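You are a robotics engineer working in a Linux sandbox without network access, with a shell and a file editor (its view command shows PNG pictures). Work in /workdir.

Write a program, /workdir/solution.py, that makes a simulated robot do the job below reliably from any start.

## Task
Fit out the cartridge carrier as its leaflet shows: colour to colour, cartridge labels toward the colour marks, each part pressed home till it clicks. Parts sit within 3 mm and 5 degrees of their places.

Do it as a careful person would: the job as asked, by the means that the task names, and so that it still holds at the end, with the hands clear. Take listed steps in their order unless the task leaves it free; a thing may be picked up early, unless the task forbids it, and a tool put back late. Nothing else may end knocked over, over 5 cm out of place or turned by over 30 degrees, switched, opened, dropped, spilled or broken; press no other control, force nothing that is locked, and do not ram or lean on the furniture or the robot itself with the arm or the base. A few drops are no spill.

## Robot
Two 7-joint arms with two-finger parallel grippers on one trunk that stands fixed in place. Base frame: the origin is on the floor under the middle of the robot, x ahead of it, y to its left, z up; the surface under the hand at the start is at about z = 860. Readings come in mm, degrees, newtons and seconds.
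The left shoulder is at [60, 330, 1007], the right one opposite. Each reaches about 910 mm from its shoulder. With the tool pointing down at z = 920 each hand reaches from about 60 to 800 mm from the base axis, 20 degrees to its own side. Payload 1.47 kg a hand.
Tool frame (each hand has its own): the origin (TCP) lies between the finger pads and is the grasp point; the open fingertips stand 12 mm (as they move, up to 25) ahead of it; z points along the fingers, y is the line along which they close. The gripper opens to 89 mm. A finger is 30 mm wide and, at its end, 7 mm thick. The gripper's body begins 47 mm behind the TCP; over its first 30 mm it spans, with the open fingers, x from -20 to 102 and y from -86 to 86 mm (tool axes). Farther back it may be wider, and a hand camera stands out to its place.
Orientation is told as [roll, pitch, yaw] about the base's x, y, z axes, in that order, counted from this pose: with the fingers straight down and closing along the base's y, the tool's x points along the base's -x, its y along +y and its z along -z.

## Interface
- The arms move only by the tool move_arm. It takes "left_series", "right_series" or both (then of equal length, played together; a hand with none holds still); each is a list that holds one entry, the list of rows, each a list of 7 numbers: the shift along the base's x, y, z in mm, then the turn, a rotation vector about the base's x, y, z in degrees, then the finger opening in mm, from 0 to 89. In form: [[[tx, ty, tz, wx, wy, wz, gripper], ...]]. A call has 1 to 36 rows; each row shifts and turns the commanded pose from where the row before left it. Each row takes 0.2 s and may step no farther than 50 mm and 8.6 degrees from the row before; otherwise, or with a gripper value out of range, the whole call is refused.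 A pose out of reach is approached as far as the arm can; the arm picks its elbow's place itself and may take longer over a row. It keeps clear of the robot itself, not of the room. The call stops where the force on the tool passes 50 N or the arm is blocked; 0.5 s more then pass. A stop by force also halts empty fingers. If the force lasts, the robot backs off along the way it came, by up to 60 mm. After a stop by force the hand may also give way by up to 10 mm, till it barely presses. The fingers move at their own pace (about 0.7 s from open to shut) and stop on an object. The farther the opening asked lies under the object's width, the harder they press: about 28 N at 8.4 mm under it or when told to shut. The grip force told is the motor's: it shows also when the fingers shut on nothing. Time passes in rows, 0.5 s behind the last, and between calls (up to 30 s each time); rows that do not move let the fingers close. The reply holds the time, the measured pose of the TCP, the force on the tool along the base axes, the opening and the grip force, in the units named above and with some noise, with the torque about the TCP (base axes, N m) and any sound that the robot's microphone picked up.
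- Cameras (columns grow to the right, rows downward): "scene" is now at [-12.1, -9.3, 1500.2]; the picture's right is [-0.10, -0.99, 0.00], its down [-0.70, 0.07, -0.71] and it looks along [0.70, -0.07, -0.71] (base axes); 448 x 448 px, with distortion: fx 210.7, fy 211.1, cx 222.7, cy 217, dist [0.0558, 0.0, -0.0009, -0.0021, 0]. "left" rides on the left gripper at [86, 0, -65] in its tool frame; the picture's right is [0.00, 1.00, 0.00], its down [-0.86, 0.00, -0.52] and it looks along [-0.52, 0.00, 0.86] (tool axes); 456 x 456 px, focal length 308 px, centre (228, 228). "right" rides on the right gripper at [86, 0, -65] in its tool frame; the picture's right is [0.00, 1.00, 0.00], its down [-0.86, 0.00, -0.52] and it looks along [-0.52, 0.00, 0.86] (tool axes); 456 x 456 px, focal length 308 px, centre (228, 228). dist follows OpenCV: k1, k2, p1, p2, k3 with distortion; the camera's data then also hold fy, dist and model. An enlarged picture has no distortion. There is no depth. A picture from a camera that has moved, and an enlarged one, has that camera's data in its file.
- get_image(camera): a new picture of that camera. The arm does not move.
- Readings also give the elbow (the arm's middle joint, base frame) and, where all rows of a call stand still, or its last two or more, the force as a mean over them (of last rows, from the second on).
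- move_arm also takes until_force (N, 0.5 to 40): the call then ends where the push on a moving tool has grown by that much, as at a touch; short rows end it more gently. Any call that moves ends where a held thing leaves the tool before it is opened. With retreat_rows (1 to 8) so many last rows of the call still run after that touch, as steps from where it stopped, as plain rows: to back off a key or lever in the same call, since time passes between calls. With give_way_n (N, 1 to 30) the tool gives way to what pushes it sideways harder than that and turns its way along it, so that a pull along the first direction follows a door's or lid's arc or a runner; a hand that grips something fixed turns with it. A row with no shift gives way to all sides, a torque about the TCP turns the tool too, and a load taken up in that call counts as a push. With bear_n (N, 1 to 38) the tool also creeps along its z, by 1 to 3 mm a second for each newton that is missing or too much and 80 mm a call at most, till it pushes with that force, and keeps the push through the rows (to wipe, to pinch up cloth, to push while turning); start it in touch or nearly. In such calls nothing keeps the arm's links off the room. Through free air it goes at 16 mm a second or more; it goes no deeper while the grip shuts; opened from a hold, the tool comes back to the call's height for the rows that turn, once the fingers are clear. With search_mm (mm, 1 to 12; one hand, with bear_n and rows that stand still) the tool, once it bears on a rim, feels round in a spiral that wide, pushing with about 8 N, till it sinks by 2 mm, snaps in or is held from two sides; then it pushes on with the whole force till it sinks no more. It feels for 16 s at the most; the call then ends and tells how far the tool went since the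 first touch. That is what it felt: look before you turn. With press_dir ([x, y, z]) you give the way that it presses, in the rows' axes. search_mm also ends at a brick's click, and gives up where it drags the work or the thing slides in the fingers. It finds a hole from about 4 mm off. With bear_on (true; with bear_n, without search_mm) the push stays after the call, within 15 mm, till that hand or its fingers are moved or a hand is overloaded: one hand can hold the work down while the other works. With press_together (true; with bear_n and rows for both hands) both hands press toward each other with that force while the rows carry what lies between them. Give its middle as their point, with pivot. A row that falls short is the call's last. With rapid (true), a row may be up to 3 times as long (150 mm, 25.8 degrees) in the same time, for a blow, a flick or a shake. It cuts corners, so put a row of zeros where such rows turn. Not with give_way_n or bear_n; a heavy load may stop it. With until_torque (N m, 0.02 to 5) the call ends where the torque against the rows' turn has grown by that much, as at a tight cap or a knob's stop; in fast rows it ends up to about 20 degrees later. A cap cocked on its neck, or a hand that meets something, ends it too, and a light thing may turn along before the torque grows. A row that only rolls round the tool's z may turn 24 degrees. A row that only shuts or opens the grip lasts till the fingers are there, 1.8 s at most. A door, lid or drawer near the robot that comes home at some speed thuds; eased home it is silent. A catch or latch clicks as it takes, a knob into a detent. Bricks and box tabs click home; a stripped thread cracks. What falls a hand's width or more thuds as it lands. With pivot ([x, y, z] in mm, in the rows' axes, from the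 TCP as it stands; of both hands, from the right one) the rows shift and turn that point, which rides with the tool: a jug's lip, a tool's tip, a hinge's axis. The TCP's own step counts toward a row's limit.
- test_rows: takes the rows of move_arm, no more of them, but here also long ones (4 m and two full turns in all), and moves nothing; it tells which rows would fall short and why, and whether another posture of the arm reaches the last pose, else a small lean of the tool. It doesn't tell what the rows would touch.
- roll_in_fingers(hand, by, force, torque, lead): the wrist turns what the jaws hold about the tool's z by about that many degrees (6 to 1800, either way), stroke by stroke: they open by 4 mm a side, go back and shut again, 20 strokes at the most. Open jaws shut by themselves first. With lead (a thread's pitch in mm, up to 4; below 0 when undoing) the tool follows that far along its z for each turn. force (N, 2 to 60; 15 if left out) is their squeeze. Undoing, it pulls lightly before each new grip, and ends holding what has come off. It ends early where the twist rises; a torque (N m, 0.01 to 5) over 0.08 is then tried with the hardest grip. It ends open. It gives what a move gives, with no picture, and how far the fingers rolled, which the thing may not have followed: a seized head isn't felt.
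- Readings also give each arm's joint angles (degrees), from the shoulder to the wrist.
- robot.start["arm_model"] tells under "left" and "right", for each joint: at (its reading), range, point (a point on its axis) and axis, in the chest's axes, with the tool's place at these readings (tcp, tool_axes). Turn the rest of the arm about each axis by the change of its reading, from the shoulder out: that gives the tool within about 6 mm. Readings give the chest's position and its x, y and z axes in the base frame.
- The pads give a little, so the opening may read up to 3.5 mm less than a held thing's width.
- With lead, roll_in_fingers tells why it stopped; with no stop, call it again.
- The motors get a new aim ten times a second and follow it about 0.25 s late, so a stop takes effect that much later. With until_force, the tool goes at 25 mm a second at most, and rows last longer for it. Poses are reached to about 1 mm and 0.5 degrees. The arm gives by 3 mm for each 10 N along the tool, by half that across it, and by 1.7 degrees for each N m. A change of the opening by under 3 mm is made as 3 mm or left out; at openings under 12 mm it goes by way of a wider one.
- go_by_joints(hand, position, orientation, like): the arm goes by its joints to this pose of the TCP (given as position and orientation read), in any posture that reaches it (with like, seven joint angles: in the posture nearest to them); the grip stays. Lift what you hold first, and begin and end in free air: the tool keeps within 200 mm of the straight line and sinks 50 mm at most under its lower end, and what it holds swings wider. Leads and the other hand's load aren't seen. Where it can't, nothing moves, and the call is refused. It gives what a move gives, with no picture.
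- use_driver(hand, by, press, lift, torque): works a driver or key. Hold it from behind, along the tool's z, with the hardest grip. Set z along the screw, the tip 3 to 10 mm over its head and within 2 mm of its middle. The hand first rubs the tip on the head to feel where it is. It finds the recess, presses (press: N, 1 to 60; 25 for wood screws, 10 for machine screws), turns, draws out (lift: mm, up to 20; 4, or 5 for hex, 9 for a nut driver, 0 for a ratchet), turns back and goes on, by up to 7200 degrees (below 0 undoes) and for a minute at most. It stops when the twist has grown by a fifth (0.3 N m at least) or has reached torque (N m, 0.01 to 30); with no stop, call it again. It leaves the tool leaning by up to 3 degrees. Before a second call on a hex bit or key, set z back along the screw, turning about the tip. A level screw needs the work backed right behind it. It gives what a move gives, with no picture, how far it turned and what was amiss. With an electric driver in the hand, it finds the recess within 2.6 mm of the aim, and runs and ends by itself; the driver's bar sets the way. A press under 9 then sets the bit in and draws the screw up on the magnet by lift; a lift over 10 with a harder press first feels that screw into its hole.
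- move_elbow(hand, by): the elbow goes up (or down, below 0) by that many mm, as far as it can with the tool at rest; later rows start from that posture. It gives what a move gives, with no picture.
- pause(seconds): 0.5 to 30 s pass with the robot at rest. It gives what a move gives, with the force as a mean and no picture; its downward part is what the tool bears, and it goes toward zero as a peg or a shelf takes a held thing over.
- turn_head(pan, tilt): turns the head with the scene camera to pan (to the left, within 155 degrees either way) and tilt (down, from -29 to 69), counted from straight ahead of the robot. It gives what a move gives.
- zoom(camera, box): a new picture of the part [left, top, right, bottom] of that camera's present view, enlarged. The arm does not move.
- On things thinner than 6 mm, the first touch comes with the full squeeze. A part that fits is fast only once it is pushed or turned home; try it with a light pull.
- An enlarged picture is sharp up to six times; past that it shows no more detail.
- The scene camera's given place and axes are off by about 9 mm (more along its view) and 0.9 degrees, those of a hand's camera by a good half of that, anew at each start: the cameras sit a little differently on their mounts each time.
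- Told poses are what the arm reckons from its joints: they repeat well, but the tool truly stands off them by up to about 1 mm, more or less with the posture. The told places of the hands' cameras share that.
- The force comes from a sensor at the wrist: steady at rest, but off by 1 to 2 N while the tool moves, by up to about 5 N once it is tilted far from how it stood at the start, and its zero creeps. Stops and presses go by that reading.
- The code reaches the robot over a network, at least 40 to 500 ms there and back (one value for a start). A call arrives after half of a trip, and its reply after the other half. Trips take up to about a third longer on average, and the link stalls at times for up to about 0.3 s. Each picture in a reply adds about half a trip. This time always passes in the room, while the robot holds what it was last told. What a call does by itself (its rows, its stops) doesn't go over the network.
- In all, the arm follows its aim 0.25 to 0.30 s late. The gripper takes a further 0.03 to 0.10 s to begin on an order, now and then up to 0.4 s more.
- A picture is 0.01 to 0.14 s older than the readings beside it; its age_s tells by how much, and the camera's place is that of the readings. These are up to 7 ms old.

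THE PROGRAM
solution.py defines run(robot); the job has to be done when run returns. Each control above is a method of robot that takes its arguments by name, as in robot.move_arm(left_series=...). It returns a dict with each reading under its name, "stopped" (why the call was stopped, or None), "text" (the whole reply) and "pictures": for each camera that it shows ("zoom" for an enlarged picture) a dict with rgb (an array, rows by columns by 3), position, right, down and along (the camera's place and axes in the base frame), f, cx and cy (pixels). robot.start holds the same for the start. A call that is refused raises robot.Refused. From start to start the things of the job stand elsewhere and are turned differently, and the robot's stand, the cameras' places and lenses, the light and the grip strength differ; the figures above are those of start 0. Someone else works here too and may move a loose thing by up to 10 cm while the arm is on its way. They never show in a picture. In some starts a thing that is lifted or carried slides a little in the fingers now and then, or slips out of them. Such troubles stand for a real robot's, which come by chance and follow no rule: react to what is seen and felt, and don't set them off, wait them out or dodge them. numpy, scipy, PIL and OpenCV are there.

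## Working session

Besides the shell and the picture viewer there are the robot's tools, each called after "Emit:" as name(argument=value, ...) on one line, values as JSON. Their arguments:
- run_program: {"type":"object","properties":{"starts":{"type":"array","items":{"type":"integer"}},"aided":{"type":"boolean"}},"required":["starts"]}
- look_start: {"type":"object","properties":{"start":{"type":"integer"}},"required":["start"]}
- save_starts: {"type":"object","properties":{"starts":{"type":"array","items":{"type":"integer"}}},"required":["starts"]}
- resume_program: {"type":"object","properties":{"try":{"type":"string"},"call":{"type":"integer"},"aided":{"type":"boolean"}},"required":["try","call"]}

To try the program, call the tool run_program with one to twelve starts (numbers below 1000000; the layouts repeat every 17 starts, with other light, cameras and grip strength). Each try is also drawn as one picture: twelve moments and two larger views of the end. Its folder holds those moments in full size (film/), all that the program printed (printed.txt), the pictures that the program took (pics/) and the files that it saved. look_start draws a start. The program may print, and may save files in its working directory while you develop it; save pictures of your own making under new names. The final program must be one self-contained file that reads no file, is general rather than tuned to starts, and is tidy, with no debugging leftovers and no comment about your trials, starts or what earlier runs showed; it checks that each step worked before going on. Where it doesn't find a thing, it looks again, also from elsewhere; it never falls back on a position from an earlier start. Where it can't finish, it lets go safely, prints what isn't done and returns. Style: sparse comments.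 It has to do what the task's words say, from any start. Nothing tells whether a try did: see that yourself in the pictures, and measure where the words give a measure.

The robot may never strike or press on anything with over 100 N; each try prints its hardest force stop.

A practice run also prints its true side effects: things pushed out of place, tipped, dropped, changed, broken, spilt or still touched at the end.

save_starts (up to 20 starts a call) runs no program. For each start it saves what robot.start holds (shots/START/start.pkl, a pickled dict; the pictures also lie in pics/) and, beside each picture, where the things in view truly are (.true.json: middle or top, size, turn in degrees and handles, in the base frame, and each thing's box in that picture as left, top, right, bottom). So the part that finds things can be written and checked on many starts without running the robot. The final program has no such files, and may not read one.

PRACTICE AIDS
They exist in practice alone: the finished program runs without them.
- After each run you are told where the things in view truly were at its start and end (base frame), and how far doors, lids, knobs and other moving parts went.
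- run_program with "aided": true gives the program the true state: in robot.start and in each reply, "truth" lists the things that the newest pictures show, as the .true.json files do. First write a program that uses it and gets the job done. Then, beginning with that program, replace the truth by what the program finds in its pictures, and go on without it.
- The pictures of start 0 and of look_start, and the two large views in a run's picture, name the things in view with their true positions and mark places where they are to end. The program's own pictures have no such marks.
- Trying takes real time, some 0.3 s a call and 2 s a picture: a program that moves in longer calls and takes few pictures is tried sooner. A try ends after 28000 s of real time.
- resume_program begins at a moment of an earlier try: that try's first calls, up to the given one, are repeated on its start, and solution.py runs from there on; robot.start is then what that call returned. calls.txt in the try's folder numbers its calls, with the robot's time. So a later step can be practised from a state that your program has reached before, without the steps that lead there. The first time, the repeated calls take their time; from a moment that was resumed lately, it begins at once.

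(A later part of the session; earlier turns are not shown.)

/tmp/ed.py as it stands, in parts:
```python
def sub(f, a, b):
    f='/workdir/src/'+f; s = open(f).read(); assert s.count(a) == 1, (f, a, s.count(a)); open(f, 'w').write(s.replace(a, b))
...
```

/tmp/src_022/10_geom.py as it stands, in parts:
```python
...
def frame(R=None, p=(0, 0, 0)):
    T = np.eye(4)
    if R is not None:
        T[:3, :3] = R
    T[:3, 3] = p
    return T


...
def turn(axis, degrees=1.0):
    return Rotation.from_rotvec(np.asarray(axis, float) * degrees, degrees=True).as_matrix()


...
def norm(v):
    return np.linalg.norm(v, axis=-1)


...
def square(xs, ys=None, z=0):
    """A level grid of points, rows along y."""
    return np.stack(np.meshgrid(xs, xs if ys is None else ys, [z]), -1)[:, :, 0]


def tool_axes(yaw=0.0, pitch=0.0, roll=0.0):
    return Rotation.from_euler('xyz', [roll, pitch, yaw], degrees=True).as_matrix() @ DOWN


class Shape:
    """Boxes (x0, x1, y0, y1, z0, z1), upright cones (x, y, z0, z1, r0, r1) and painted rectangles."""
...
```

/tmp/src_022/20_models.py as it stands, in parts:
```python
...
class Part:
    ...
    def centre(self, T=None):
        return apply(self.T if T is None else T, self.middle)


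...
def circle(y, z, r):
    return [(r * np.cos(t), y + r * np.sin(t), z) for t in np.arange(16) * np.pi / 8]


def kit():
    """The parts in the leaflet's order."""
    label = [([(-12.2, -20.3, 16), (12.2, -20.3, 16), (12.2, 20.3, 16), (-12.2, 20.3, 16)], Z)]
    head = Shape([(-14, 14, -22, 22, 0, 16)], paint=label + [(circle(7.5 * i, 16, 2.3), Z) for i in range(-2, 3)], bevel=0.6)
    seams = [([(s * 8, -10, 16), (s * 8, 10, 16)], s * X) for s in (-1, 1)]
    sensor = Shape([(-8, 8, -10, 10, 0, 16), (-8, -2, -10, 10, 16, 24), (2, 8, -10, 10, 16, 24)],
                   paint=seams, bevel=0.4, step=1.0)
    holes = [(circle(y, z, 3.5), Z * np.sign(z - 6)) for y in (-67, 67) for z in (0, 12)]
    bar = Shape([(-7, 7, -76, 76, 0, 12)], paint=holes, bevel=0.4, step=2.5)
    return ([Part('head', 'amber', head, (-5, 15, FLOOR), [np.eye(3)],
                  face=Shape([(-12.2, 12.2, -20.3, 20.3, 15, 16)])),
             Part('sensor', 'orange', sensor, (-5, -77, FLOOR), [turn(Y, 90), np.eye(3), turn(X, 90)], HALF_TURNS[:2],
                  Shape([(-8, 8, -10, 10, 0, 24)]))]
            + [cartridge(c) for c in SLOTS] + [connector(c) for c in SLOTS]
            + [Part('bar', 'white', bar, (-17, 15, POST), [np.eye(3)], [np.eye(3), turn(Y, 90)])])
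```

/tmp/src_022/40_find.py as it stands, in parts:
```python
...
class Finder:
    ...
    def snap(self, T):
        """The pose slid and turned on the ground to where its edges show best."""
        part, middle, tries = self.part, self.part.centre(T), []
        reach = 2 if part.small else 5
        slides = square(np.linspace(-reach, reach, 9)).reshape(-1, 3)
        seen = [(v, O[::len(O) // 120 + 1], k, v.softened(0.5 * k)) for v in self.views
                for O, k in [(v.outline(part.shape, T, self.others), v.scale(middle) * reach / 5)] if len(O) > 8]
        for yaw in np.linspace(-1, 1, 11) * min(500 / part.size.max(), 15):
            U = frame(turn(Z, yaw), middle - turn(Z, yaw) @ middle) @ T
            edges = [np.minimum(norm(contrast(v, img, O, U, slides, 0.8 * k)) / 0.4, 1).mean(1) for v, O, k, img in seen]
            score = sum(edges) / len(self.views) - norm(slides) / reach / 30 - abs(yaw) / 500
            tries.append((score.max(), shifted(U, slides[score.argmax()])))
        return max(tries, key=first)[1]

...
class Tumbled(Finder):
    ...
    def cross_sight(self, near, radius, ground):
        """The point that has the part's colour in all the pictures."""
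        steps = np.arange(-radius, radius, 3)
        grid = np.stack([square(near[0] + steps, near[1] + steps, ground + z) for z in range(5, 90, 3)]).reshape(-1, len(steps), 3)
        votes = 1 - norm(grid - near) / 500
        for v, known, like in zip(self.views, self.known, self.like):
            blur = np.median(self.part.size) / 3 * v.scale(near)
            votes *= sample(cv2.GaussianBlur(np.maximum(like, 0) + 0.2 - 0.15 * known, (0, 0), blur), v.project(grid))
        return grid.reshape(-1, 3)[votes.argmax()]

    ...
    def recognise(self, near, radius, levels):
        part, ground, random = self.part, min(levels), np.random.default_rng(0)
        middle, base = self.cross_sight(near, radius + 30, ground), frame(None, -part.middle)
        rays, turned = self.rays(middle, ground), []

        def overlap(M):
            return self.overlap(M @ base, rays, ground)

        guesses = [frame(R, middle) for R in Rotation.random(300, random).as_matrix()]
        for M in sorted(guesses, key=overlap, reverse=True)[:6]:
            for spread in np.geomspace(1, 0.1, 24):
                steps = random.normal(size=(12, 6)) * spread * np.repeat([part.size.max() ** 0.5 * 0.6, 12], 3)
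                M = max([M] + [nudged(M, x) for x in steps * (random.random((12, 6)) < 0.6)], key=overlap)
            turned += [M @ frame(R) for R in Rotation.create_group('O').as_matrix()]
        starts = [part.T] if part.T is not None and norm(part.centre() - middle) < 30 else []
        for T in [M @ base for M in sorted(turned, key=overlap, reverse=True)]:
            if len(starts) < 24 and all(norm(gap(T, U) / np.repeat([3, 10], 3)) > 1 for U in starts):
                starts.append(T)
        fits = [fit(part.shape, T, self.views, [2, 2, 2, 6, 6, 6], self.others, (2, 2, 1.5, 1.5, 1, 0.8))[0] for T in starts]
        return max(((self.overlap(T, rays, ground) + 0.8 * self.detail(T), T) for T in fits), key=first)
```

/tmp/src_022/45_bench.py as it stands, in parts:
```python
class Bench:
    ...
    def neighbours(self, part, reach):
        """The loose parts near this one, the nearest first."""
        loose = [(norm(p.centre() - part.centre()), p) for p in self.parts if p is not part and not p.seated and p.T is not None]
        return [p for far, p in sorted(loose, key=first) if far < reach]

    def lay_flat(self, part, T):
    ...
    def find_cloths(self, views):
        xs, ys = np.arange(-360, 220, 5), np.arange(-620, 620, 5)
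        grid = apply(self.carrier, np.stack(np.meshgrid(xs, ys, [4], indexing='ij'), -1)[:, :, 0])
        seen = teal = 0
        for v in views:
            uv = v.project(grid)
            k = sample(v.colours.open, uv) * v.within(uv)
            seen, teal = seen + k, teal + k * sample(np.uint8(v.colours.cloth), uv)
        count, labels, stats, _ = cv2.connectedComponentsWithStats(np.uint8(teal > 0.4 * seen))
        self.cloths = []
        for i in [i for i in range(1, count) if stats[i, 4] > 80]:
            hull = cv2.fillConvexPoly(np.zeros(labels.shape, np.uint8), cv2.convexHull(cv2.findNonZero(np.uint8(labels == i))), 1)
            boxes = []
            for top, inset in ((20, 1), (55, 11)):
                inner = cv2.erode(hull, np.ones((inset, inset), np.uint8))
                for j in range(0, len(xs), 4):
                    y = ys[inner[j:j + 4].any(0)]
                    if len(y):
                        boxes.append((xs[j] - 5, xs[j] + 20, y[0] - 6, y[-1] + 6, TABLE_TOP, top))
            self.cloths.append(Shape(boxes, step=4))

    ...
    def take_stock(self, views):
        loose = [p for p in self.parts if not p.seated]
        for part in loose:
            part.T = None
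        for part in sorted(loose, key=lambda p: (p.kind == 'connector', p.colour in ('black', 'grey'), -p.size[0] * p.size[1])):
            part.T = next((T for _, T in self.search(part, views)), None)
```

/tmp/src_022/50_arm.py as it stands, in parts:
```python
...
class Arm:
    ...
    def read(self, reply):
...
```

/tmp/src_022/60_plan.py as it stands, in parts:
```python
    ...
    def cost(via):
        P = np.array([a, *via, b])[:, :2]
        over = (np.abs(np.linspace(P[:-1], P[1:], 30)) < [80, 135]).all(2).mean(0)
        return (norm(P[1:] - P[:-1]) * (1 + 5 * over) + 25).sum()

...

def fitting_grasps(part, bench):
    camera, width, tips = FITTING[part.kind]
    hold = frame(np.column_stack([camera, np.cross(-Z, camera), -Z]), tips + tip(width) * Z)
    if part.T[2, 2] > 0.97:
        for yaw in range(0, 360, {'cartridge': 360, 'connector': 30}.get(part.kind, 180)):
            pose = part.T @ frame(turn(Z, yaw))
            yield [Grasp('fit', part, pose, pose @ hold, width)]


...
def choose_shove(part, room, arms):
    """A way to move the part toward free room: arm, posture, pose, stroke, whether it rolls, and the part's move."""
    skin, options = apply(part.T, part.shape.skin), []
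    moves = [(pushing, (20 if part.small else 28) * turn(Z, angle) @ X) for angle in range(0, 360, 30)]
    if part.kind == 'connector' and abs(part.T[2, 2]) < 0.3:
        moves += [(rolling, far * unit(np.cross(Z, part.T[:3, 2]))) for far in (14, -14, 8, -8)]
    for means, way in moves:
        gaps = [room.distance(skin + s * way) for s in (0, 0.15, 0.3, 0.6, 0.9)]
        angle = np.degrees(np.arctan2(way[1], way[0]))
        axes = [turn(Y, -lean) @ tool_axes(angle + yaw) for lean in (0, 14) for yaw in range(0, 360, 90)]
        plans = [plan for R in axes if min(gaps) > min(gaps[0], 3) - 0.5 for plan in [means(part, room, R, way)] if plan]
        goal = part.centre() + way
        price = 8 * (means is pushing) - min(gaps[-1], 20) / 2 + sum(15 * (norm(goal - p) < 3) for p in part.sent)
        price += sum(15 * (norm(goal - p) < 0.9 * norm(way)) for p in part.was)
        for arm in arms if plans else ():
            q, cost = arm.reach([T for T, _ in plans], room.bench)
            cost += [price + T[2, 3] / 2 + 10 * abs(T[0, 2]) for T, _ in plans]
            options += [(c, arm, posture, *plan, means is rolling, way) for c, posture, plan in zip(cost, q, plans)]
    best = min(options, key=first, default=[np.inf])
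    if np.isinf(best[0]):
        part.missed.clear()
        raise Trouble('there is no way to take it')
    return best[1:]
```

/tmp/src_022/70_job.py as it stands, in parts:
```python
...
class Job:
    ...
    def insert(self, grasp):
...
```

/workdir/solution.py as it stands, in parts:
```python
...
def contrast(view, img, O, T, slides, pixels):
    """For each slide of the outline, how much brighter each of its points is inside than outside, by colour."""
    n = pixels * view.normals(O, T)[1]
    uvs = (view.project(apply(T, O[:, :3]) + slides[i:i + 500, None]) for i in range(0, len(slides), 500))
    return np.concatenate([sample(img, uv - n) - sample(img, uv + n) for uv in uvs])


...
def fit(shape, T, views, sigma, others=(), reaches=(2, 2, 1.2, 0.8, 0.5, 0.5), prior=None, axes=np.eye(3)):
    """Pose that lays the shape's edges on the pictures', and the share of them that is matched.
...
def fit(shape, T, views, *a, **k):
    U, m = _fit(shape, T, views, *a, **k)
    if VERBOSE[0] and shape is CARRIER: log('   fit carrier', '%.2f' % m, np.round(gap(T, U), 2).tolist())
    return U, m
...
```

```bash
cd /workdir && cat src/70_job.py; cat dev/debug.py | head -120
```

```text
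# ---------------------------------------------------------------- the job

SURFACE = 860
# Heights over its seat from which each kind of part is aimed, from which it is lowered by feel, and where it has entered.
HEIGHTS = {'head': (45, 12, 4.5), 'sensor': (30, 14, 6), 'cartridge': (58, 24, 14), 'connector': (30, 13, 5.5),
           'bar': (30, 14, 6.5)}


class Job:
    def __init__(self, robot):
        self.robot = robot
        self.left, self.right = self.arms = Arm(robot, 'left'), Arm(robot, 'right')
        self.bench = Bench(frame(None, [600, 0, SURFACE - TABLE_TOP]))
        self.working = self.trouble = self.seen = None

    # ---- moving

    def travel(self, arm, T, q=None):
        """Up, across and down to T, in a posture like q."""
        if self.working not in (None, arm):
            self.park(self.working)
        self.working = arm
        q = arm.kin.solve(T[None], self.bench)[0][0] if q is None else q
        room = Room(self.bench, arm.load and arm.load.part)
        via = detour(self.bench.carrier, arm.T[:3, 3], T[:3, 3]) if arm.load else ()
        arm.go(room.route(arm, straight(arm.T, T, arm.spin_to(q), via), 30 if arm.load else 60) + [T])
        if not arm.at(T) or (not arm.load and np.abs(arm.q - q).max() > 0.9):
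            arm.go(room.route(arm, [arm.T], 135))
            arm.by_joints(room.route(arm, [T], 135)[0], q)
            arm.go(room.route(arm, [T], 60) + [T])
        if not arm.at(T):
            raise Trouble('the arm falls short')

    def park(self, arm):
        self.working = arm
        self.travel(arm, frame(tool_axes(180), [330, 420 * arm.side, self.bench.table + 260]))
        self.working = None

    def look(self, arm, p, far, zoom, yaw=None, unlike=(), part=None):
        """A picture of the place p, best from the side that yaw names and from another than the views unlike."""
        out = unit((p - arm.kin.shoulder) * [1, 1, 0])
        options = [(turn(np.cross(out, Z), lean) @ tool_axes(a), a, lean)
                   for lean in (0, 12, 25, 40) for a in range(0, 360, 30)]
        poses = np.array([frame(R, p - R @ apply(CAMERA, far * Z)) for R, _, _ in options])
        q, cost = arm.kin.solve(poses, self.bench)
        room, others = Room(self.bench), self.bench.around(p, part)
        ring = p + 8 * np.array([X, -X, Y, -Y])
        for i in np.flatnonzero(np.isfinite(cost)):
            eye = apply(poses[i], CAMERA[:3, 3])
            ray = unit(eye - p)
            steep = np.degrees(np.arccos(ray[2]))
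            cost[i] += max(20 - steep, steep - 40, 0) / 3 + options[i][2] / 25
            cost[i] += np.abs(q[i] - arm.q).sum() / 4 if yaw is None else abs((options[i][1] - yaw + 180) % 360 - 180) / 10
            cost[i] += sum(max(0.6 - norm(ray - unit(v.T[:3, 3] - p)), 0) * 20 for v in unlike)
            if part:
                cost[i] += 8 * sum(s.hides(apply(inverse(T), eye), apply(inverse(T), ring)).mean() for s, T in others)
        for i in np.argsort(cost):
            if np.isfinite(cost[i]) and room.clearance(hand(89), poses[i], 30) > 20:
                if arm.asked < 89:
                    arm.grip(89)
                self.travel(arm, poses[i], q[i])
                return arm.picture(zoom, p if zoom > 1.2 else None)
        raise Trouble('no view of the place')

    def nearer(self, p):
        return self.left if p[1] > 20 else self.right

    # ---- finding things

    def find_board(self):
        for pan, tilt in ((0, 45), (-25, 45), (25, 45), (0, 55)):
            self.robot.turn_head(pan=pan, tilt=tilt)
            picture = self.robot.zoom(camera='scene', box=[64, 44, 384, 364])['pictures']['zoom']
            score, T = sight_board(View(picture, None, np.eye(4), 0), SURFACE - TABLE_TOP)
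            if score > 0.3:
                return T
        raise Trouble('the board is not in sight')

    def set_up(self):
        """Finds the carrier, and with it and the fingers how the hand cameras really sit."""
        bench, sightings, tips = self.bench, [], {}
        for arm in self.arms:
            self.park(arm)
        board = self.find_board()
        guesses = [board @ frame(turn(Z, a)) @ frame(None, [*-BOARD, 0]) for a in (0, 180)]
        bench.carrier = guesses[0]
        for arm in self.arms:
            arm.mount, enough = np.eye(4), len(sightings) + 3
            for side, far in ((180, 280), (-90, 270), (0, 290), (90, 300), (150, 330), (-30, 250)):
                if len(sightings) == enough:
                    break
                view = self.look(arm, apply(bench.carrier, 25 * Z), far, 1.21 if guesses else 1.6, side * arm.side)
                if arm.hand not in tips:
                    arm.grip(36)
                    share, p = sight_fingers(arm.picture(1.7, apply(arm.T, 12 * Z)))
                    if share > 0.38:
                        tips[arm.hand], arm.mount = p, frame(None, apply(inverse(CAMERA), 12 * Z) - p)
                        view.T = view.told @ arm.mount
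                rough = [register(CARRIER, T, view, 75)[0] for T in guesses] or [bench.carrier]
                T, share = max((register(CARRIER, T, view, 14) for T in rough), key=lambda t: t[1])
                if share > 0.33:
                    sightings.append((view, T))
                    if guesses:
                        bench.carrier, guesses = frame(turn(Z, lean_and_yaw(T @ frame(DOWN))[1]), T[:3, 3]), []
        if guesses:
            raise Trouble('the carrier is not in sight')
        mounts, carrier, agreeing = calibrate(sightings, bench.carrier, tips)
        if any(agreeing.count(arm.hand) < 2 for arm in self.arms):
            raise Trouble('the views of the carrier disagree')
        self.seen, bench.carrier, bench.table = carrier, carrier, carrier[2, 3] + TABLE_TOP
        for arm in self.arms:
            arm.mount = mounts[arm.hand]
        return True

    def survey(self):
        views = []
        for arm in sorted(self.arms, key=lambda a: a is not self.working):
            for x, y, yaw in ((-10, 20, 180), (-10, 250, 180), (-50, 250, 0), (-50, 20, 0), (-230, 130, 0)):
                p = apply(self.bench.carrier, [x, 15 + y * arm.side, 0])
                views.append(self.bench.study(self.look(arm, p, 330, 1.1, yaw)))
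        self.bench.find_cloths(views)
        self.bench.take_stock(views)
        return views

    def inspect(self, part):
        """A close look from several sides at where the part should be; tells whether it is there."""
        bench, p, views = self.bench, part.centre(), []
        arm = self.working if self.working and abs(p[1]) < 90 and p[0] < 550 else self.nearer(p)
        others, levels = bench.around(p, part), bench.levels(p, 12)
        while len(views) < 3:
            views.append(bench.study(self.look(arm, p, 205, 1.2 if part.kind == 'bar' else 2, None, views, part)))
            score, T = Finder(part, views, others).recognise(p, 20, levels)
            if len(views) > 1 and score > 0.65:
                break
            if score < 0.2 and all(norm(q - p) > 30 + r for q, r in Tumbled(part, views, others).glimpses(p[2] - 6)):
                return False
        else:
            odd, U = Tumbled(part, views, others).recognise(p, 0, levels)
            score, T = max((score, T), (odd - 0.1, U), key=first)
        if score < 0.3:
            return False
        part.T = bench.lay_flat(part, T)
        for other in bench.neighbours(part, 65):
            score, T = Finder(other, views, bench.around(p, other)).settle(other.T)
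            if score > 0.6:
                other.T = T
        return True

    def seek(self, part, views):
        """Inspects whatever may be the part in these pictures, and tells whether it is found."""
        found = self.bench.search(part, views)
        if all(score < 0.55 for score, _ in found):
            found += [(score - 0.2, T) for score, T in self.bench.search(part, views, Tumbled)]
        for _, part.T in sorted(found, key=first, reverse=True)[:4]:
            if self.inspect(part):
                return True
        part.T = None

    def locate(self, part):
        bench = self.bench
        if part.T is not None:
            p, views = part.centre(), []
            if apply(part.T, part.shape.corners)[:, 2].min() < bench.level(p) + 12 and self.inspect(part):
                return
            p[2] = bench.level(p)
            for _ in range(3 if CARRIER.depth(apply(inverse(bench.carrier), p[None]))[0] < 80 else 2):
                views.append(bench.study(self.look(self.nearer(p), p, 320, 1, None, views)))
            if self.seek(part, views):
                return
        if not self.seek(part, self.survey()):
            raise Trouble('it is not to be found')

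    # ---- handling

    def plan(self, part, ignoring=(), **options):
        return choose_grasp(part, Room(self.bench, part, *ignoring), self.arms, **options)

    def blocker(self, part):
        """A neighbour that is in the way of every grasp and can be taken itself."""
        near = self.bench.neighbours(part, 130)
        for n in range(1, len(near) + 1):
            if self.plan(part, near[:n]):
                return next((other for other in near[:n][::-1] + near[n:] if self.plan(other, aims=['shift'])), None)

    def pick(self, grasp):
        arm, part, bench = grasp.arm, grasp.part, self.bench
        self.travel(arm, way_in(grasp.T)[0], grasp.q)
        p = part.centre()
        view = bench.study(arm.picture(1 if part.kind == 'bar' else 1.6, p))
        finder = Finder(part, [view], bench.around(p, part))
        T = fit(part.shape, part.T, [view], [2, 2, 0.3, 0.3, 0.3, 1], finder.others)[0]
        there = max(finder.cover(T), 0) / 2 + finder.detail(T) > 0.2 and norm(part.centre(T) - p) < 3
        if not there and (part.doubted is None or norm(part.doubted - p) > 3):
            part.doubted = p
            raise Trouble('it is not where it was')
        goal = shifted(grasp.T, (part.centre(T) - p) * [there, there, 0])
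        arm.grip(grasp.opening)
        if not arm.follow(way_in(goal)[1:2], until_force=8)['stopped']:
            arm.follow([raised(goal, 4)], until_force=6)
        part.missed.append(goal)
        if norm(arm.T[:3, 3] - goal[:3, 3]) > 6:
            raise Trouble('something is in the way of the fingers')
        feel = part.kind == 'connector' and grasp.aim != 'fit' and part.T[2, 2] < 0.9
        if arm.follow([shifted(goal, -1.5 * feel * Z)], step=0.8, until_force=4)['stopped']:
            arm.follow([shifted(arm.T, 0.6 * Z)])
        held = inverse(arm.T) @ goal @ grasp.held
        arm.grip(0)
        if not grasp.width - 5 < arm.width < grasp.width + 2:
            raise Trouble('the grip missed')
        part.missed.pop()
        grasp.held, arm.load = shifted(held, [0, grasp.held[1, 3] - held[1, 3], 0]), grasp
        by_shelf = apply(inverse(bench.carrier), p)[0] > 130
        arm.go(way_in(arm.T)[1::-1] if by_shelf else [shifted(arm.T, 30 * Z)])

    def check_hold(self, grasp):
        arm, part = grasp.arm, grasp.part
        view = arm.picture(np.clip(90 / part.size.max(), 1, 2.6), apply(arm.T, part.centre(grasp.held)))
        share, held = sight_held(part.shape, grasp.held, view)
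        if share > 0.3:
            grasp.held = held
        return share > 0.3

    def put_down(self, grasp, T, q, spot):
        arm = grasp.arm
        self.travel(arm, shifted(T, 25 * Z), q)
        before = grasp.held
        self.check_hold(grasp)
        slid = np.clip(gap(before, grasp.held)[4], -5, 20) if grasp.aim == 'stand' else 0
        T = set_on(grasp, T[:3, :3] @ turn(Y, -slid * (abs(slid) > 3)), spot)
        if not arm.follow([shifted(T, 4 * Z)], step=4, until_force=4)['stopped']:
            arm.follow([shifted(T, -5 * Z)], step=0.8, until_force=3)
        if grasp.rolls:
            arm.follow([shifted(arm.T, 0.8 * Z)])
        arm.grip(grasp.release)
        if grasp.rolls:
            arm.follow([shifted(arm.T, -12 * arm.T[:3, 2])], step=3)
        arm.follow(way_in(arm.T)[1::-1], step=15)

    def shove(self, part):
        arm, q, T, stroke, rolls, way = choose_shove(part, Room(self.bench, part), self.arms)
        part.was.append(part.centre())
        part.sent.append(part.centre() + way)
        self.travel(arm, shifted(T, 50 * Z), q)
        arm.grip(0)
        arm.follow([shifted(T, 6 * Z)], step=5, until_force=4)
        touched = arm.follow([shifted(T, -2 * rolls * Z)], step=1, until_force=3)['stopped']
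        if arm.T[2, 3] < T[2, 3] + 2:
            if rolls:
                arm.follow([shifted(arm.T, stroke)], step=1.5, bear_n=3)
            else:
                arm.follow([shifted(arm.T, Z * bool(touched) + d) for d in (0, stroke)], step=2.5, until_force=8)
            part.T = shifted(part.T, 0.8 * way * norm(gap(T, arm.T)[:2]) / norm(stroke))
        arm.follow([shifted(arm.T, 3 * Z - way / 10 * (not rolls)), shifted(arm.T, 50 * Z)], step=10)

    def aim(self, grasp, height):
        """Brings the held part to this height over its seat, by pictures of both."""
        arm, part, bench = grasp.arm, grasp.part, self.bench
        self.check_hold(grasp)
        hiding = [(p.shape, bench.pose(p)) for p in bench.parts if p.seated] + [(part.shape, arm.T @ grasp.held)]
        T, share = fit(CARRIER, self.seen, [arm.picture()], [1, 1, 0.04, 0.01, 0.01, 0.1], hiding,
                       (1.5, 1.5, 1, 0.8, 0.5, 0.5), prior=bench.carrier)
        if share > 0.25 and norm(gap(bench.carrier, T)[:3]) < 4:
            self.seen = T
        goal = self.seen @ part.seat @ inverse(grasp.held)
        arm.follow([shifted(goal, (arm.T - goal)[2, 3] * Z)])
        arm.follow([shifted(goal, height * Z)], until_force=6)
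        return goal

    def press(self, grasp, goal):
        """Lowers the part by feel and presses it till it clicks."""
        arm, entered = grasp.arm, goal[2, 3] + HEIGHTS[grasp.part.kind][2]
        arm.follow([shifted(goal, -2 * Z)], step=2.5, until_force=3)
        if arm.T[2, 3] > entered:
            arm.bear(8, 6, give_way_n=2)
        if arm.T[2, 3] > entered:
            arm.bear(11, 3, search_mm=4)
        if arm.T[2, 3] < entered:
            arm.bear(23, 14, give_way_n=2)
        if arm.T[2, 3] < entered and not arm.clicked:
            arm.bear(28, 14, give_way_n=2)

    def holds(self, arm, free):
        """A light pull: the carrier's weight comes along with a part that is fast."""
        arm.follow([shifted(arm.T, 5 * Z)], step=1.5)
        return arm.weigh() < free - 0.9 or arm.clicked

    def insert(self, grasp):
        arm, part, bench = grasp.arm, grasp.part, self.bench
        high, low, _ = HEIGHTS[part.kind]
        for _ in range(3):
            self.travel(arm, shifted(bench.carrier @ part.seat @ inverse(grasp.held), high * Z))
            goal = self.aim(grasp, low)
            arm.clicked, free = False, arm.weigh()
            self.press(grasp, goal)
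            fast = arm.clicked or self.holds(arm, free)
            if fast and not arm.clicked:
                self.press(grasp, goal)
            if fast:
                part.seated = arm.clicked or arm.T[2, 3] < goal[2, 3] + 2
                arm.grip(grasp.width + 4)
            arm.follow([shifted(arm.T, (goal[2, 3] + high - arm.T[2, 3]) * Z)], step=15)
            if part.seated:
                return
            if fast:
                raise Jammed('it is stuck short of its seat')
        raise Trouble('it does not go home')

    def advance(self, part):
        """One step toward the part's seat: it is fitted or stood up, or it or a neighbour is moved."""
        self.locate(part)
        grasp = self.plan(part)
        other = None if grasp else self.blocker(part)
        if other:
            self.locate(other)
            grasp = self.plan(other, aims=['stand', 'shift'])
        if not grasp:
            self.shove(part)
        elif grasp.aim == 'fit':
            self.pick(grasp)
            self.insert(grasp)
        else:
            grasp.part.was.append(grasp.part.centre())
            place = choose_place(grasp, Room(self.bench, grasp.part), self.arms)
            self.pick(grasp)
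            self.put_down(grasp, *place)
        return part.seated

    def recover(self):
        """Empties the working hand and lifts it clear."""
        arm = self.working
        grasp = arm and arm.load
        if grasp and not grasp.given_up:
            grasp.aim, grasp.q, grasp.given_up = 'shift', arm.q, True
            self.put_down(grasp, *choose_place(grasp, Room(self.bench, grasp.part), self.arms))
        elif arm:
            if grasp:
                arm.follow([shifted(arm.T, (self.bench.table - arm.T[2, 3]) * Z)], step=4, until_force=4)
            if arm.asked < arm.width - 1:
                arm.grip(arm.width + 6)
            arm.follow([arm.kin.within_reach(shifted(arm.T, 40 * Z))], step=15)

    def withdraw(self):
        for arm in sorted(self.arms, key=lambda a: a is not self.working):
            self.park(arm)
        return True

    def persist(self, step, tries):
        """Repeats a step, clearing up after each trouble, until it tells that it is done."""
        for _ in range(tries):
            try:
                if self.trouble:
                    self.recover()
                self.trouble = None
                if step():
                    return True
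            except (Trouble, self.robot.Refused) as error:
                self.trouble = error
            except Jammed as error:
                self.trouble = error
                break
        return False

    def run(self):
        parts = self.bench.parts
        if self.persist(self.set_up, 3):
            for part in parts:
                if not self.persist(lambda: self.advance(part), 20):
                    break
        missing, reason = [p.name for p in parts if not p.seated], self.trouble
        if not self.persist(self.withdraw, 3):
            print('The hands could not be withdrawn:', self.trouble)
        print(f'Not fitted: {", ".join(missing)} ({reason}).' if missing else 'Every part clicked home.')


def run(robot):
    Job(robot).run()


# ---- debug wrapper (dev only)
import pickle, time, traceback
np.set_printoptions(suppress=True, precision=1, linewidth=200)
LOG = open('log.txt', 'w'); N = [0]; T0 = time.time(); CALLS = [0]; SIM=[0]
def log(*a): print('[%d %.0f]' % (CALLS[0], SIM[0]), *a, file=LOG, flush=True)
class Spy:
    def __init__(s, r): s.r = r; s.start = r.start; s.Refused = r.Refused
    def __getattr__(s, k):
        f = getattr(s.r, k)
        def g(**a):
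            try: out = f(**a)
            except s.Refused as e: log('   REFUSED', k, str(e)[:200]); raise
            CALLS[0] += 1; SIM[0] = out.get('time', SIM[0])
            if k == 'move_arm' and (out['stopped'] or 'heard' in out['text'] or 'short' in out['text'] or VERBOSE[0]):
                h = 'left' if 'left_series' in a else 'right'
                extra = [l for l in out['text'].splitlines() if not l.startswith(('left_', 'right_', 'chest', 'head,', 'head pan', 'time', 'left joints', 'right joints', 'truth'))]
                log('   move', h[0], {x: a[x] for x in a if 'series' not in x}, np.array(out[h + '_position']), 'F', np.array(out[h + '_ft_force']), 'w', out[h + '_width'], 'g', out[h + '_grip_force'], '|', ' '.join(extra)[:260])
            TR[0] = out.get('truth', TR[0]) if out.get('pictures') else TR[0]
            if k == 'go_by_joints': log('   by_joints', a['hand'], np.array(a['position']))
            return out
        return g
VERBOSE = [False]; TR = [None]
def tname(p): return {'head':'print head','sensor':'strip sensor','bar':'clamp bar'}.get(p.kind) or (p.colour+(' tube connector' if p.kind=='connector' else ' cartridge'))
def true_of(part, T):
    th = TR[0]; th = th.get('things', th) if isinstance(th, dict) else th
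    for t in th or []:
        if t['name'] == tname(part): return 'true-est %s tilt %s/%.0f' % (np.array(t['centre']) - apply(T, Z * part.size[2] / 2), t.get('tilt'), np.degrees(np.arccos(np.clip(T[2, 2], -1, 1))))
    return ''
def show(x):
    if isinstance(x, Part): return x.name
    if isinstance(x, Arm): return x.hand
    if isinstance(x, Grasp): return '<%s %s %s w%d o%s at %s lean %.0f yaw %.0f>' % (x.aim, x.part.name, x.arm and x.arm.hand, x.width, x.opening, x.T[:3, 3], norm(lean_and_yaw(x.T)[0]), lean_and_yaw(x.T)[1])
    if isinstance(x, np.ndarray) and x.shape == (4, 4): return 'T%s z%s' % (x[:3, 3], np.round(x[:3, 2], 2).tolist())
    if isinstance(x, (tuple, list)): return '(' + ', '.join(show(v) for v in x[:6]) + ')'
    if isinstance(x, (float, np.floating)): return '%.2f' % x
    if isinstance(x, (Room, View)): return ''
    return str(x)
def trace(owner, name, pre=False, post=True, verbose=False):
    f = getattr(owner, name) if not isinstance(owner, dict) else owner[name]
    def g(*a, **k):
        b = a if isinstance(owner, dict) else a[1:]
        if pre: log(name, *[show(x) for x in b])
        old = VERBOSE[0]; VERBOSE[0] = verbose or old
        try: r = f(*a, **k)
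        except Trouble as e:
            if not getattr(e, 'told', 0): log('TROUBLE in', name, e); e.told = 1
            raise
        finally: VERBOSE[0] = old
        if post: log(' ', name, *([] if pre else [show(x) for x in b if isinstance(x, Part)]), '->', show(r))
        return r
    if isinstance(owner, dict): owner[name] = g
    else: setattr(owner, name, g)
def snapshot():
    j = JOB[0]; b = j.bench
    return dict(mounts={a.hand: a.mount for a in j.arms}, asked={a.hand: a.asked for a in j.arms}, working=j.working and j.working.hand,
                carrier=b.carrier, parts={p.name: (p.T, p.seated) for p in b.parts}, cloths=[np.stack([c.lo, c.hi], 2).reshape(-1, 6) for c in b.cloths],
                load={a.hand: a.load and dict(aim=a.load.aim, part=a.load.part.name, T=a.load.T, width=a.load.width, held=a.load.held) for a in j.arms})
def restore(j, s):
    b = j.bench; j.seen = b.carrier = s["carrier"]; b.table = b.carrier[2, 3] + TABLE_TOP
    b.cloths = [Shape(c, step=4) for c in s['cloths']]
    for p in b.parts: p.T, p.seated = s['parts'][p.name]
    for a in j.arms:
        a.mount, a.asked, l = s['mounts'][a.hand], s['asked'][a.hand], s['load'][a.hand]
        if a.hand == s['working']: j.working = a
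        if l:
            a.load = Grasp(l['aim'], next(p for p in b.parts if p.name == l['part']), np.eye(4), l['T'], l['width']); a.load.held, a.load.arm = l['held'], a
_picture = Arm.picture
def picture(self, *a, **k):
    v = _picture(self, *a, **k); N[0] += 1
    b = JOB[0].bench
    pickle.dump(dict(rgb=v.rgb, position=v.told[:3,3], right=v.told[:3,0], down=v.told[:3,1], along=v.told[:3,2], f=v.f, cx=v.c[0]+.5, cy=v.c[1]+.5, hand=self.hand, width=self.width, T=self.T, mount=self.mount, carrier=b.carrier, truth=TR[0], call=CALLS[0], state=snapshot(), load=self.load and (self.load.part.name, self.load.held, self.load.aim), parts={p.name: (p.T, p.seated) for p in b.parts}), open('v%03d.pkl' % N[0], 'wb'))
    log('   pic', N[0], self.hand[0]); return v
Arm.picture = picture
_fit = fit
def fit(shape, T, views, *a, **k):
    U, m = _fit(shape, T, views, *a, **k)
    if VERBOSE[0] and shape is CARRIER: log('   fit carrier', '%.2f' % m, np.round(gap(T, U), 2).tolist())
    return U, m
_sh = sight_held
def sight_held(shape, held, view):
    m, H = _sh(shape, held, view); part = next(p for p in JOB[0].bench.parts if p.shape is shape)
    log('   held pic', N[0], '%.2f' % m, part.centre(H) - part.centre(held), gap(held, H)[3:], true_of(part, view.tool @ H)); return m, H
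_ins = Job.inspect
def inspect(self, part):
    r = _ins(self, part); log('  inspect', part.name, r, 'pic', N[0], part.centre(), np.round(part.T[:3, 2], 1).tolist(), true_of(part, part.T)); return r
Job.inspect = inspect
_read = Arm.read
def read(self, reply):
    load = getattr(self, 'load', None)
    try: return _read(self, reply)
    except Trouble: log('  SLIP', load.part.name, load.aim, 'part at', load.part.centre(), 'tool y', np.round(self.T[:3,1],2).tolist(), 'z', np.round(self.T[:3,2],2).tolist(), 'secs since grip %.1f' % (SIM[0] - GRIP[0])); raise
    finally:
        if not load: GRIP[0] = SIM[0]
Arm.read = read; GRIP = [0]
_press = Job.press
def press(self, grasp, goal):
    r = _press(self, grasp, goal); log('  PRESS', grasp.part.name, grasp.arm.clicked, 'off goal', gap(goal, grasp.arm.T)); return r
Job.press = press
for n in ('find_board', 'blocker', 'set_up'): trace(Job, n)
for n in ('survey', 'locate', 'pick', 'put_down', 'travel', 'recover', 'shove'): trace(Job, n, n != 'travel', False)
trace(Job, 'advance', False, False)
trace(Job, 'insert', True, False, True)
trace(Finder, 'recognise')
_tr = Tumbled.recognise
def tr(self, *a):
    s, T = _tr(self, *a); log('  tumbled', self.part.name, 'pic', N[0], len(self.views), '%.2f' % s, self.part.centre(T), true_of(self.part, T)); return s, T
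Tumbled.recognise = tr
_se = Bench.search
def se(self, part, views, finder=Finder):
    r = _se(self, part, views, finder); log('  search', finder.__name__, part.name, ' '.join('%.2f %s' % (s, np.int32(part.centre(T))) for s, T in r[:3])); return r
Bench.search = se
for n in ('register', 'sight_fingers', 'choose_place', 'choose_shove'): trace(globals(), n)
JOB = [None]
def MAIN(job): job.run()
def run(robot):
    JOB[0] = job = Job(Spy(robot))
    try: MAIN(job)
    except Exception: log(traceback.format_exc()); print(traceback.format_exc()[-400:])
```

```bash
cd /workdir && awk 'length>120{print FILENAME":"FNR": "length}' src/*.py; python3 -m pyflakes --version; cat src/*.py > /tmp/all.py; python3 - <<'E'
import ast,re
s=open('/tmp/all.py').read()
t=ast.parse(s)
names=set()
for n in ast.walk(t):
    if isinstance(n,(ast.FunctionDef,ast.ClassDef)): names.add(n.name)
    if isinstance(n,ast.Attribute) and isinstance(n.ctx,ast.Store): names.add(n.attr)
    if isinstance(n,ast.Name) and isinstance(n.ctx,ast.Store): names.add(n.id)
    if isinstance(n,ast.arg): names.add(n.arg)
for k in sorted(names):
    if len(re.findall(r'\b'+k+r'\b',s))<2: print('once',k)
# unused locals / args
for f in ast.walk(t):
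    if isinstance(f,ast.FunctionDef):
        st={n.id for n in ast.walk(f) if isinstance(n,ast.Name) and isinstance(n.ctx,ast.Store)}|{a.arg for a in f.args.args}
        ld={n.id for n in ast.walk(f) if isinstance(n,ast.Name) and isinstance(n.ctx,ast.Load)}
        u=st-ld-{'_','self'}
        if u: print(f.name,u)
E
cat /tmp/ed.py
```

```text
src/20_models.py:104: 125
src/40_find.py:240: 121
src/40_find.py:276: 131
src/40_find.py:324: 125
src/45_bench.py:32: 129
src/45_bench.py:66: 130
src/45_bench.py:93: 128
src/60_plan.py:324: 121
src/70_job.py:6: 122
src/70_job.py:55: 123
fitting_grasps {'bench'}
def sub(f, a, b):
    f='/workdir/src/'+f; s = open(f).read(); assert s.count(a) == 1, (f, a, s.count(a)); open(f, 'w').write(s.replace(a, b))
def between(f, a, b, new):
    f='/workdir/src/'+f; s = open(f).read(); i=s.index(a); j=s.index(b, i) if b else len(s); open(f,'w').write(s[:i]+new+s[j:])
python3.13: No module named pyflakes
```

```bash
cd /workdir && python3 - <<'E'
exec(open('/tmp/ed.py').read())
sub('20_models.py', """    head = Shape([(-14, 14, -22, 22, 0, 16)], paint=label + [(circle(7.5 * i, 16, 2.3), Z) for i in range(-2, 3)], bevel=0.6)
""", """    dots = [(circle(7.5 * i, 16, 2.3), Z) for i in range(-2, 3)]
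    head = Shape([(-14, 14, -22, 22, 0, 16)], paint=label + dots, bevel=0.6)
""")
sub('40_find.py', """            edges = [np.minimum(norm(contrast(v, img, O, U, slides, 0.8 * k)) / 0.4, 1).mean(1) for v, O, k, img in seen]
            score = sum(edges) / len(self.views) - norm(slides) / reach / 30 - abs(yaw) / 500
""", """            edges = [norm(contrast(v, img, O, U, slides, 0.8 * k)) for v, O, k, img in seen]
            score = sum(np.minimum(edge / 0.4, 1).mean(1) for edge in edges) / len(self.views)
            score = score - norm(slides) / reach / 30 - abs(yaw) / 500
""")
sub('40_find.py', """        grid = np.stack([square(near[0] + steps, near[1] + steps, ground + z) for z in range(5, 90, 3)]).reshape(-1, len(steps), 3)
""", """        grid = np.vstack([square(near[0] + steps, near[1] + steps, ground + z) for z in range(5, 90, 3)])
""")
sub('40_find.py', """        fits = [fit(part.shape, T, self.views, [2, 2, 2, 6, 6, 6], self.others, (2, 2, 1.5, 1.5, 1, 0.8))[0] for T in starts]
""", """        fits = [fit(part.shape, T, self.views, [2, 2, 2, 6, 6, 6], self.others, (2, 2, 1.5, 1.5, 1, 0.8))[0]
                for T in starts]
""")
sub('45_bench.py', """        loose = [(norm(p.centre() - part.centre()), p) for p in self.parts if p is not part and not p.seated and p.T is not None]
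""", """        loose = [(norm(p.centre() - part.centre()), p) for p in self.parts
                 if p is not part and not p.seated and p.T is not None]
""")
sub('45_bench.py', """            hull = cv2.fillConvexPoly(np.zeros(labels.shape, np.uint8), cv2.convexHull(cv2.findNonZero(np.uint8(labels == i))), 1)
            boxes = []
""", """            corners = cv2.convexHull(cv2.findNonZero(np.uint8(labels == i)))
            hull, boxes = cv2.fillConvexPoly(np.zeros(labels.shape, np.uint8), corners, 1), []
""")
sub('45_bench.py', """        for part in sorted(loose, key=lambda p: (p.kind == 'connector', p.colour in ('black', 'grey'), -p.size[0] * p.size[1])):
""", """        loose.sort(key=lambda p: (p.kind == 'connector', p.colour in ('black', 'grey'), -p.size[0] * p.size[1]))
        for part in loose:
""")
sub('60_plan.py', """        plans = [plan for R in axes if min(gaps) > min(gaps[0], 3) - 0.5 for plan in [means(part, room, R, way)] if plan]
""", """        if min(gaps) <= min(gaps[0], 3) - 0.5:
            continue
        plans = [plan for R in axes for plan in [means(part, room, R, way)] if plan]
""")
sub('60_plan.py', """        angle = np.degrees(np.arctan2(way[1], way[0]))
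        axes = [turn(Y, -lean) @ tool_axes(angle + yaw) for lean in (0, 14) for yaw in range(0, 360, 90)]
        if min(gaps) <= min(gaps[0], 3) - 0.5:
            continue
""", """        if min(gaps) <= min(gaps[0], 3) - 0.5:
            continue
        angle = np.degrees(np.arctan2(way[1], way[0]))
        axes = [turn(Y, -lean) @ tool_axes(angle + yaw) for lean in (0, 14) for yaw in range(0, 360, 90)]
""")
sub('60_plan.py', "def fitting_grasps(part, bench):", "def fitting_grasps(part, _):")
sub('70_job.py', "# Heights over its seat from which each kind of part is aimed, from which it is lowered by feel, and where it has entered.", "# Heights over the seat at which each kind of part is aimed, is lowered by feel, and has entered.")
sub('70_job.py', """            cost[i] += max(20 - steep, steep - 40, 0) / 3 + options[i][2] / 25
            cost[i] += np.abs(q[i] - arm.q).sum() / 4 if yaw is None else abs((options[i][1] - yaw + 180) % 360 - 180) / 10
""", """            _, side, lean = options[i]
            cost[i] += max(20 - steep, steep - 40, 0) / 3 + lean / 25
            cost[i] += np.abs(q[i] - arm.q).sum() / 4 if yaw is None else abs((side - yaw + 180) % 360 - 180) / 10
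""")
s=open('/workdir/src/10_geom.py').read()
if not s.startswith('"""'):
    open('/workdir/src/10_geom.py','w').write('''"""Fits out the cartridge carrier: print head, strip sensor, cartridges, tube connectors, clamp bar.

The parts are found with the hand cameras, stood up where they lie flat, aimed by sight and pressed till they click.
Lengths are in mm, angles in degrees, and poses are 4 x 4 matrices in the base frame."""
'''+s)
E
awk 'length>120{print FILENAME":"FNR": "length}' src/*.py; dev/build.sh final; python3 -c "import solution"; python3 - <<'E'
import numpy as np,sys
sys.path.insert(0,'/workdir')
from solution import square
steps=np.arange(-9,9,3)
a=np.stack([square(1+steps,2+steps,5+z) for z in range(5,20,3)]).reshape(-1,len(steps),3)
b=np.vstack([square(1+steps,2+steps,5+z) for z in range(5,20,3)])
print(np.array_equal(a,b))
E
```

```text
1823 solution.py
True
```

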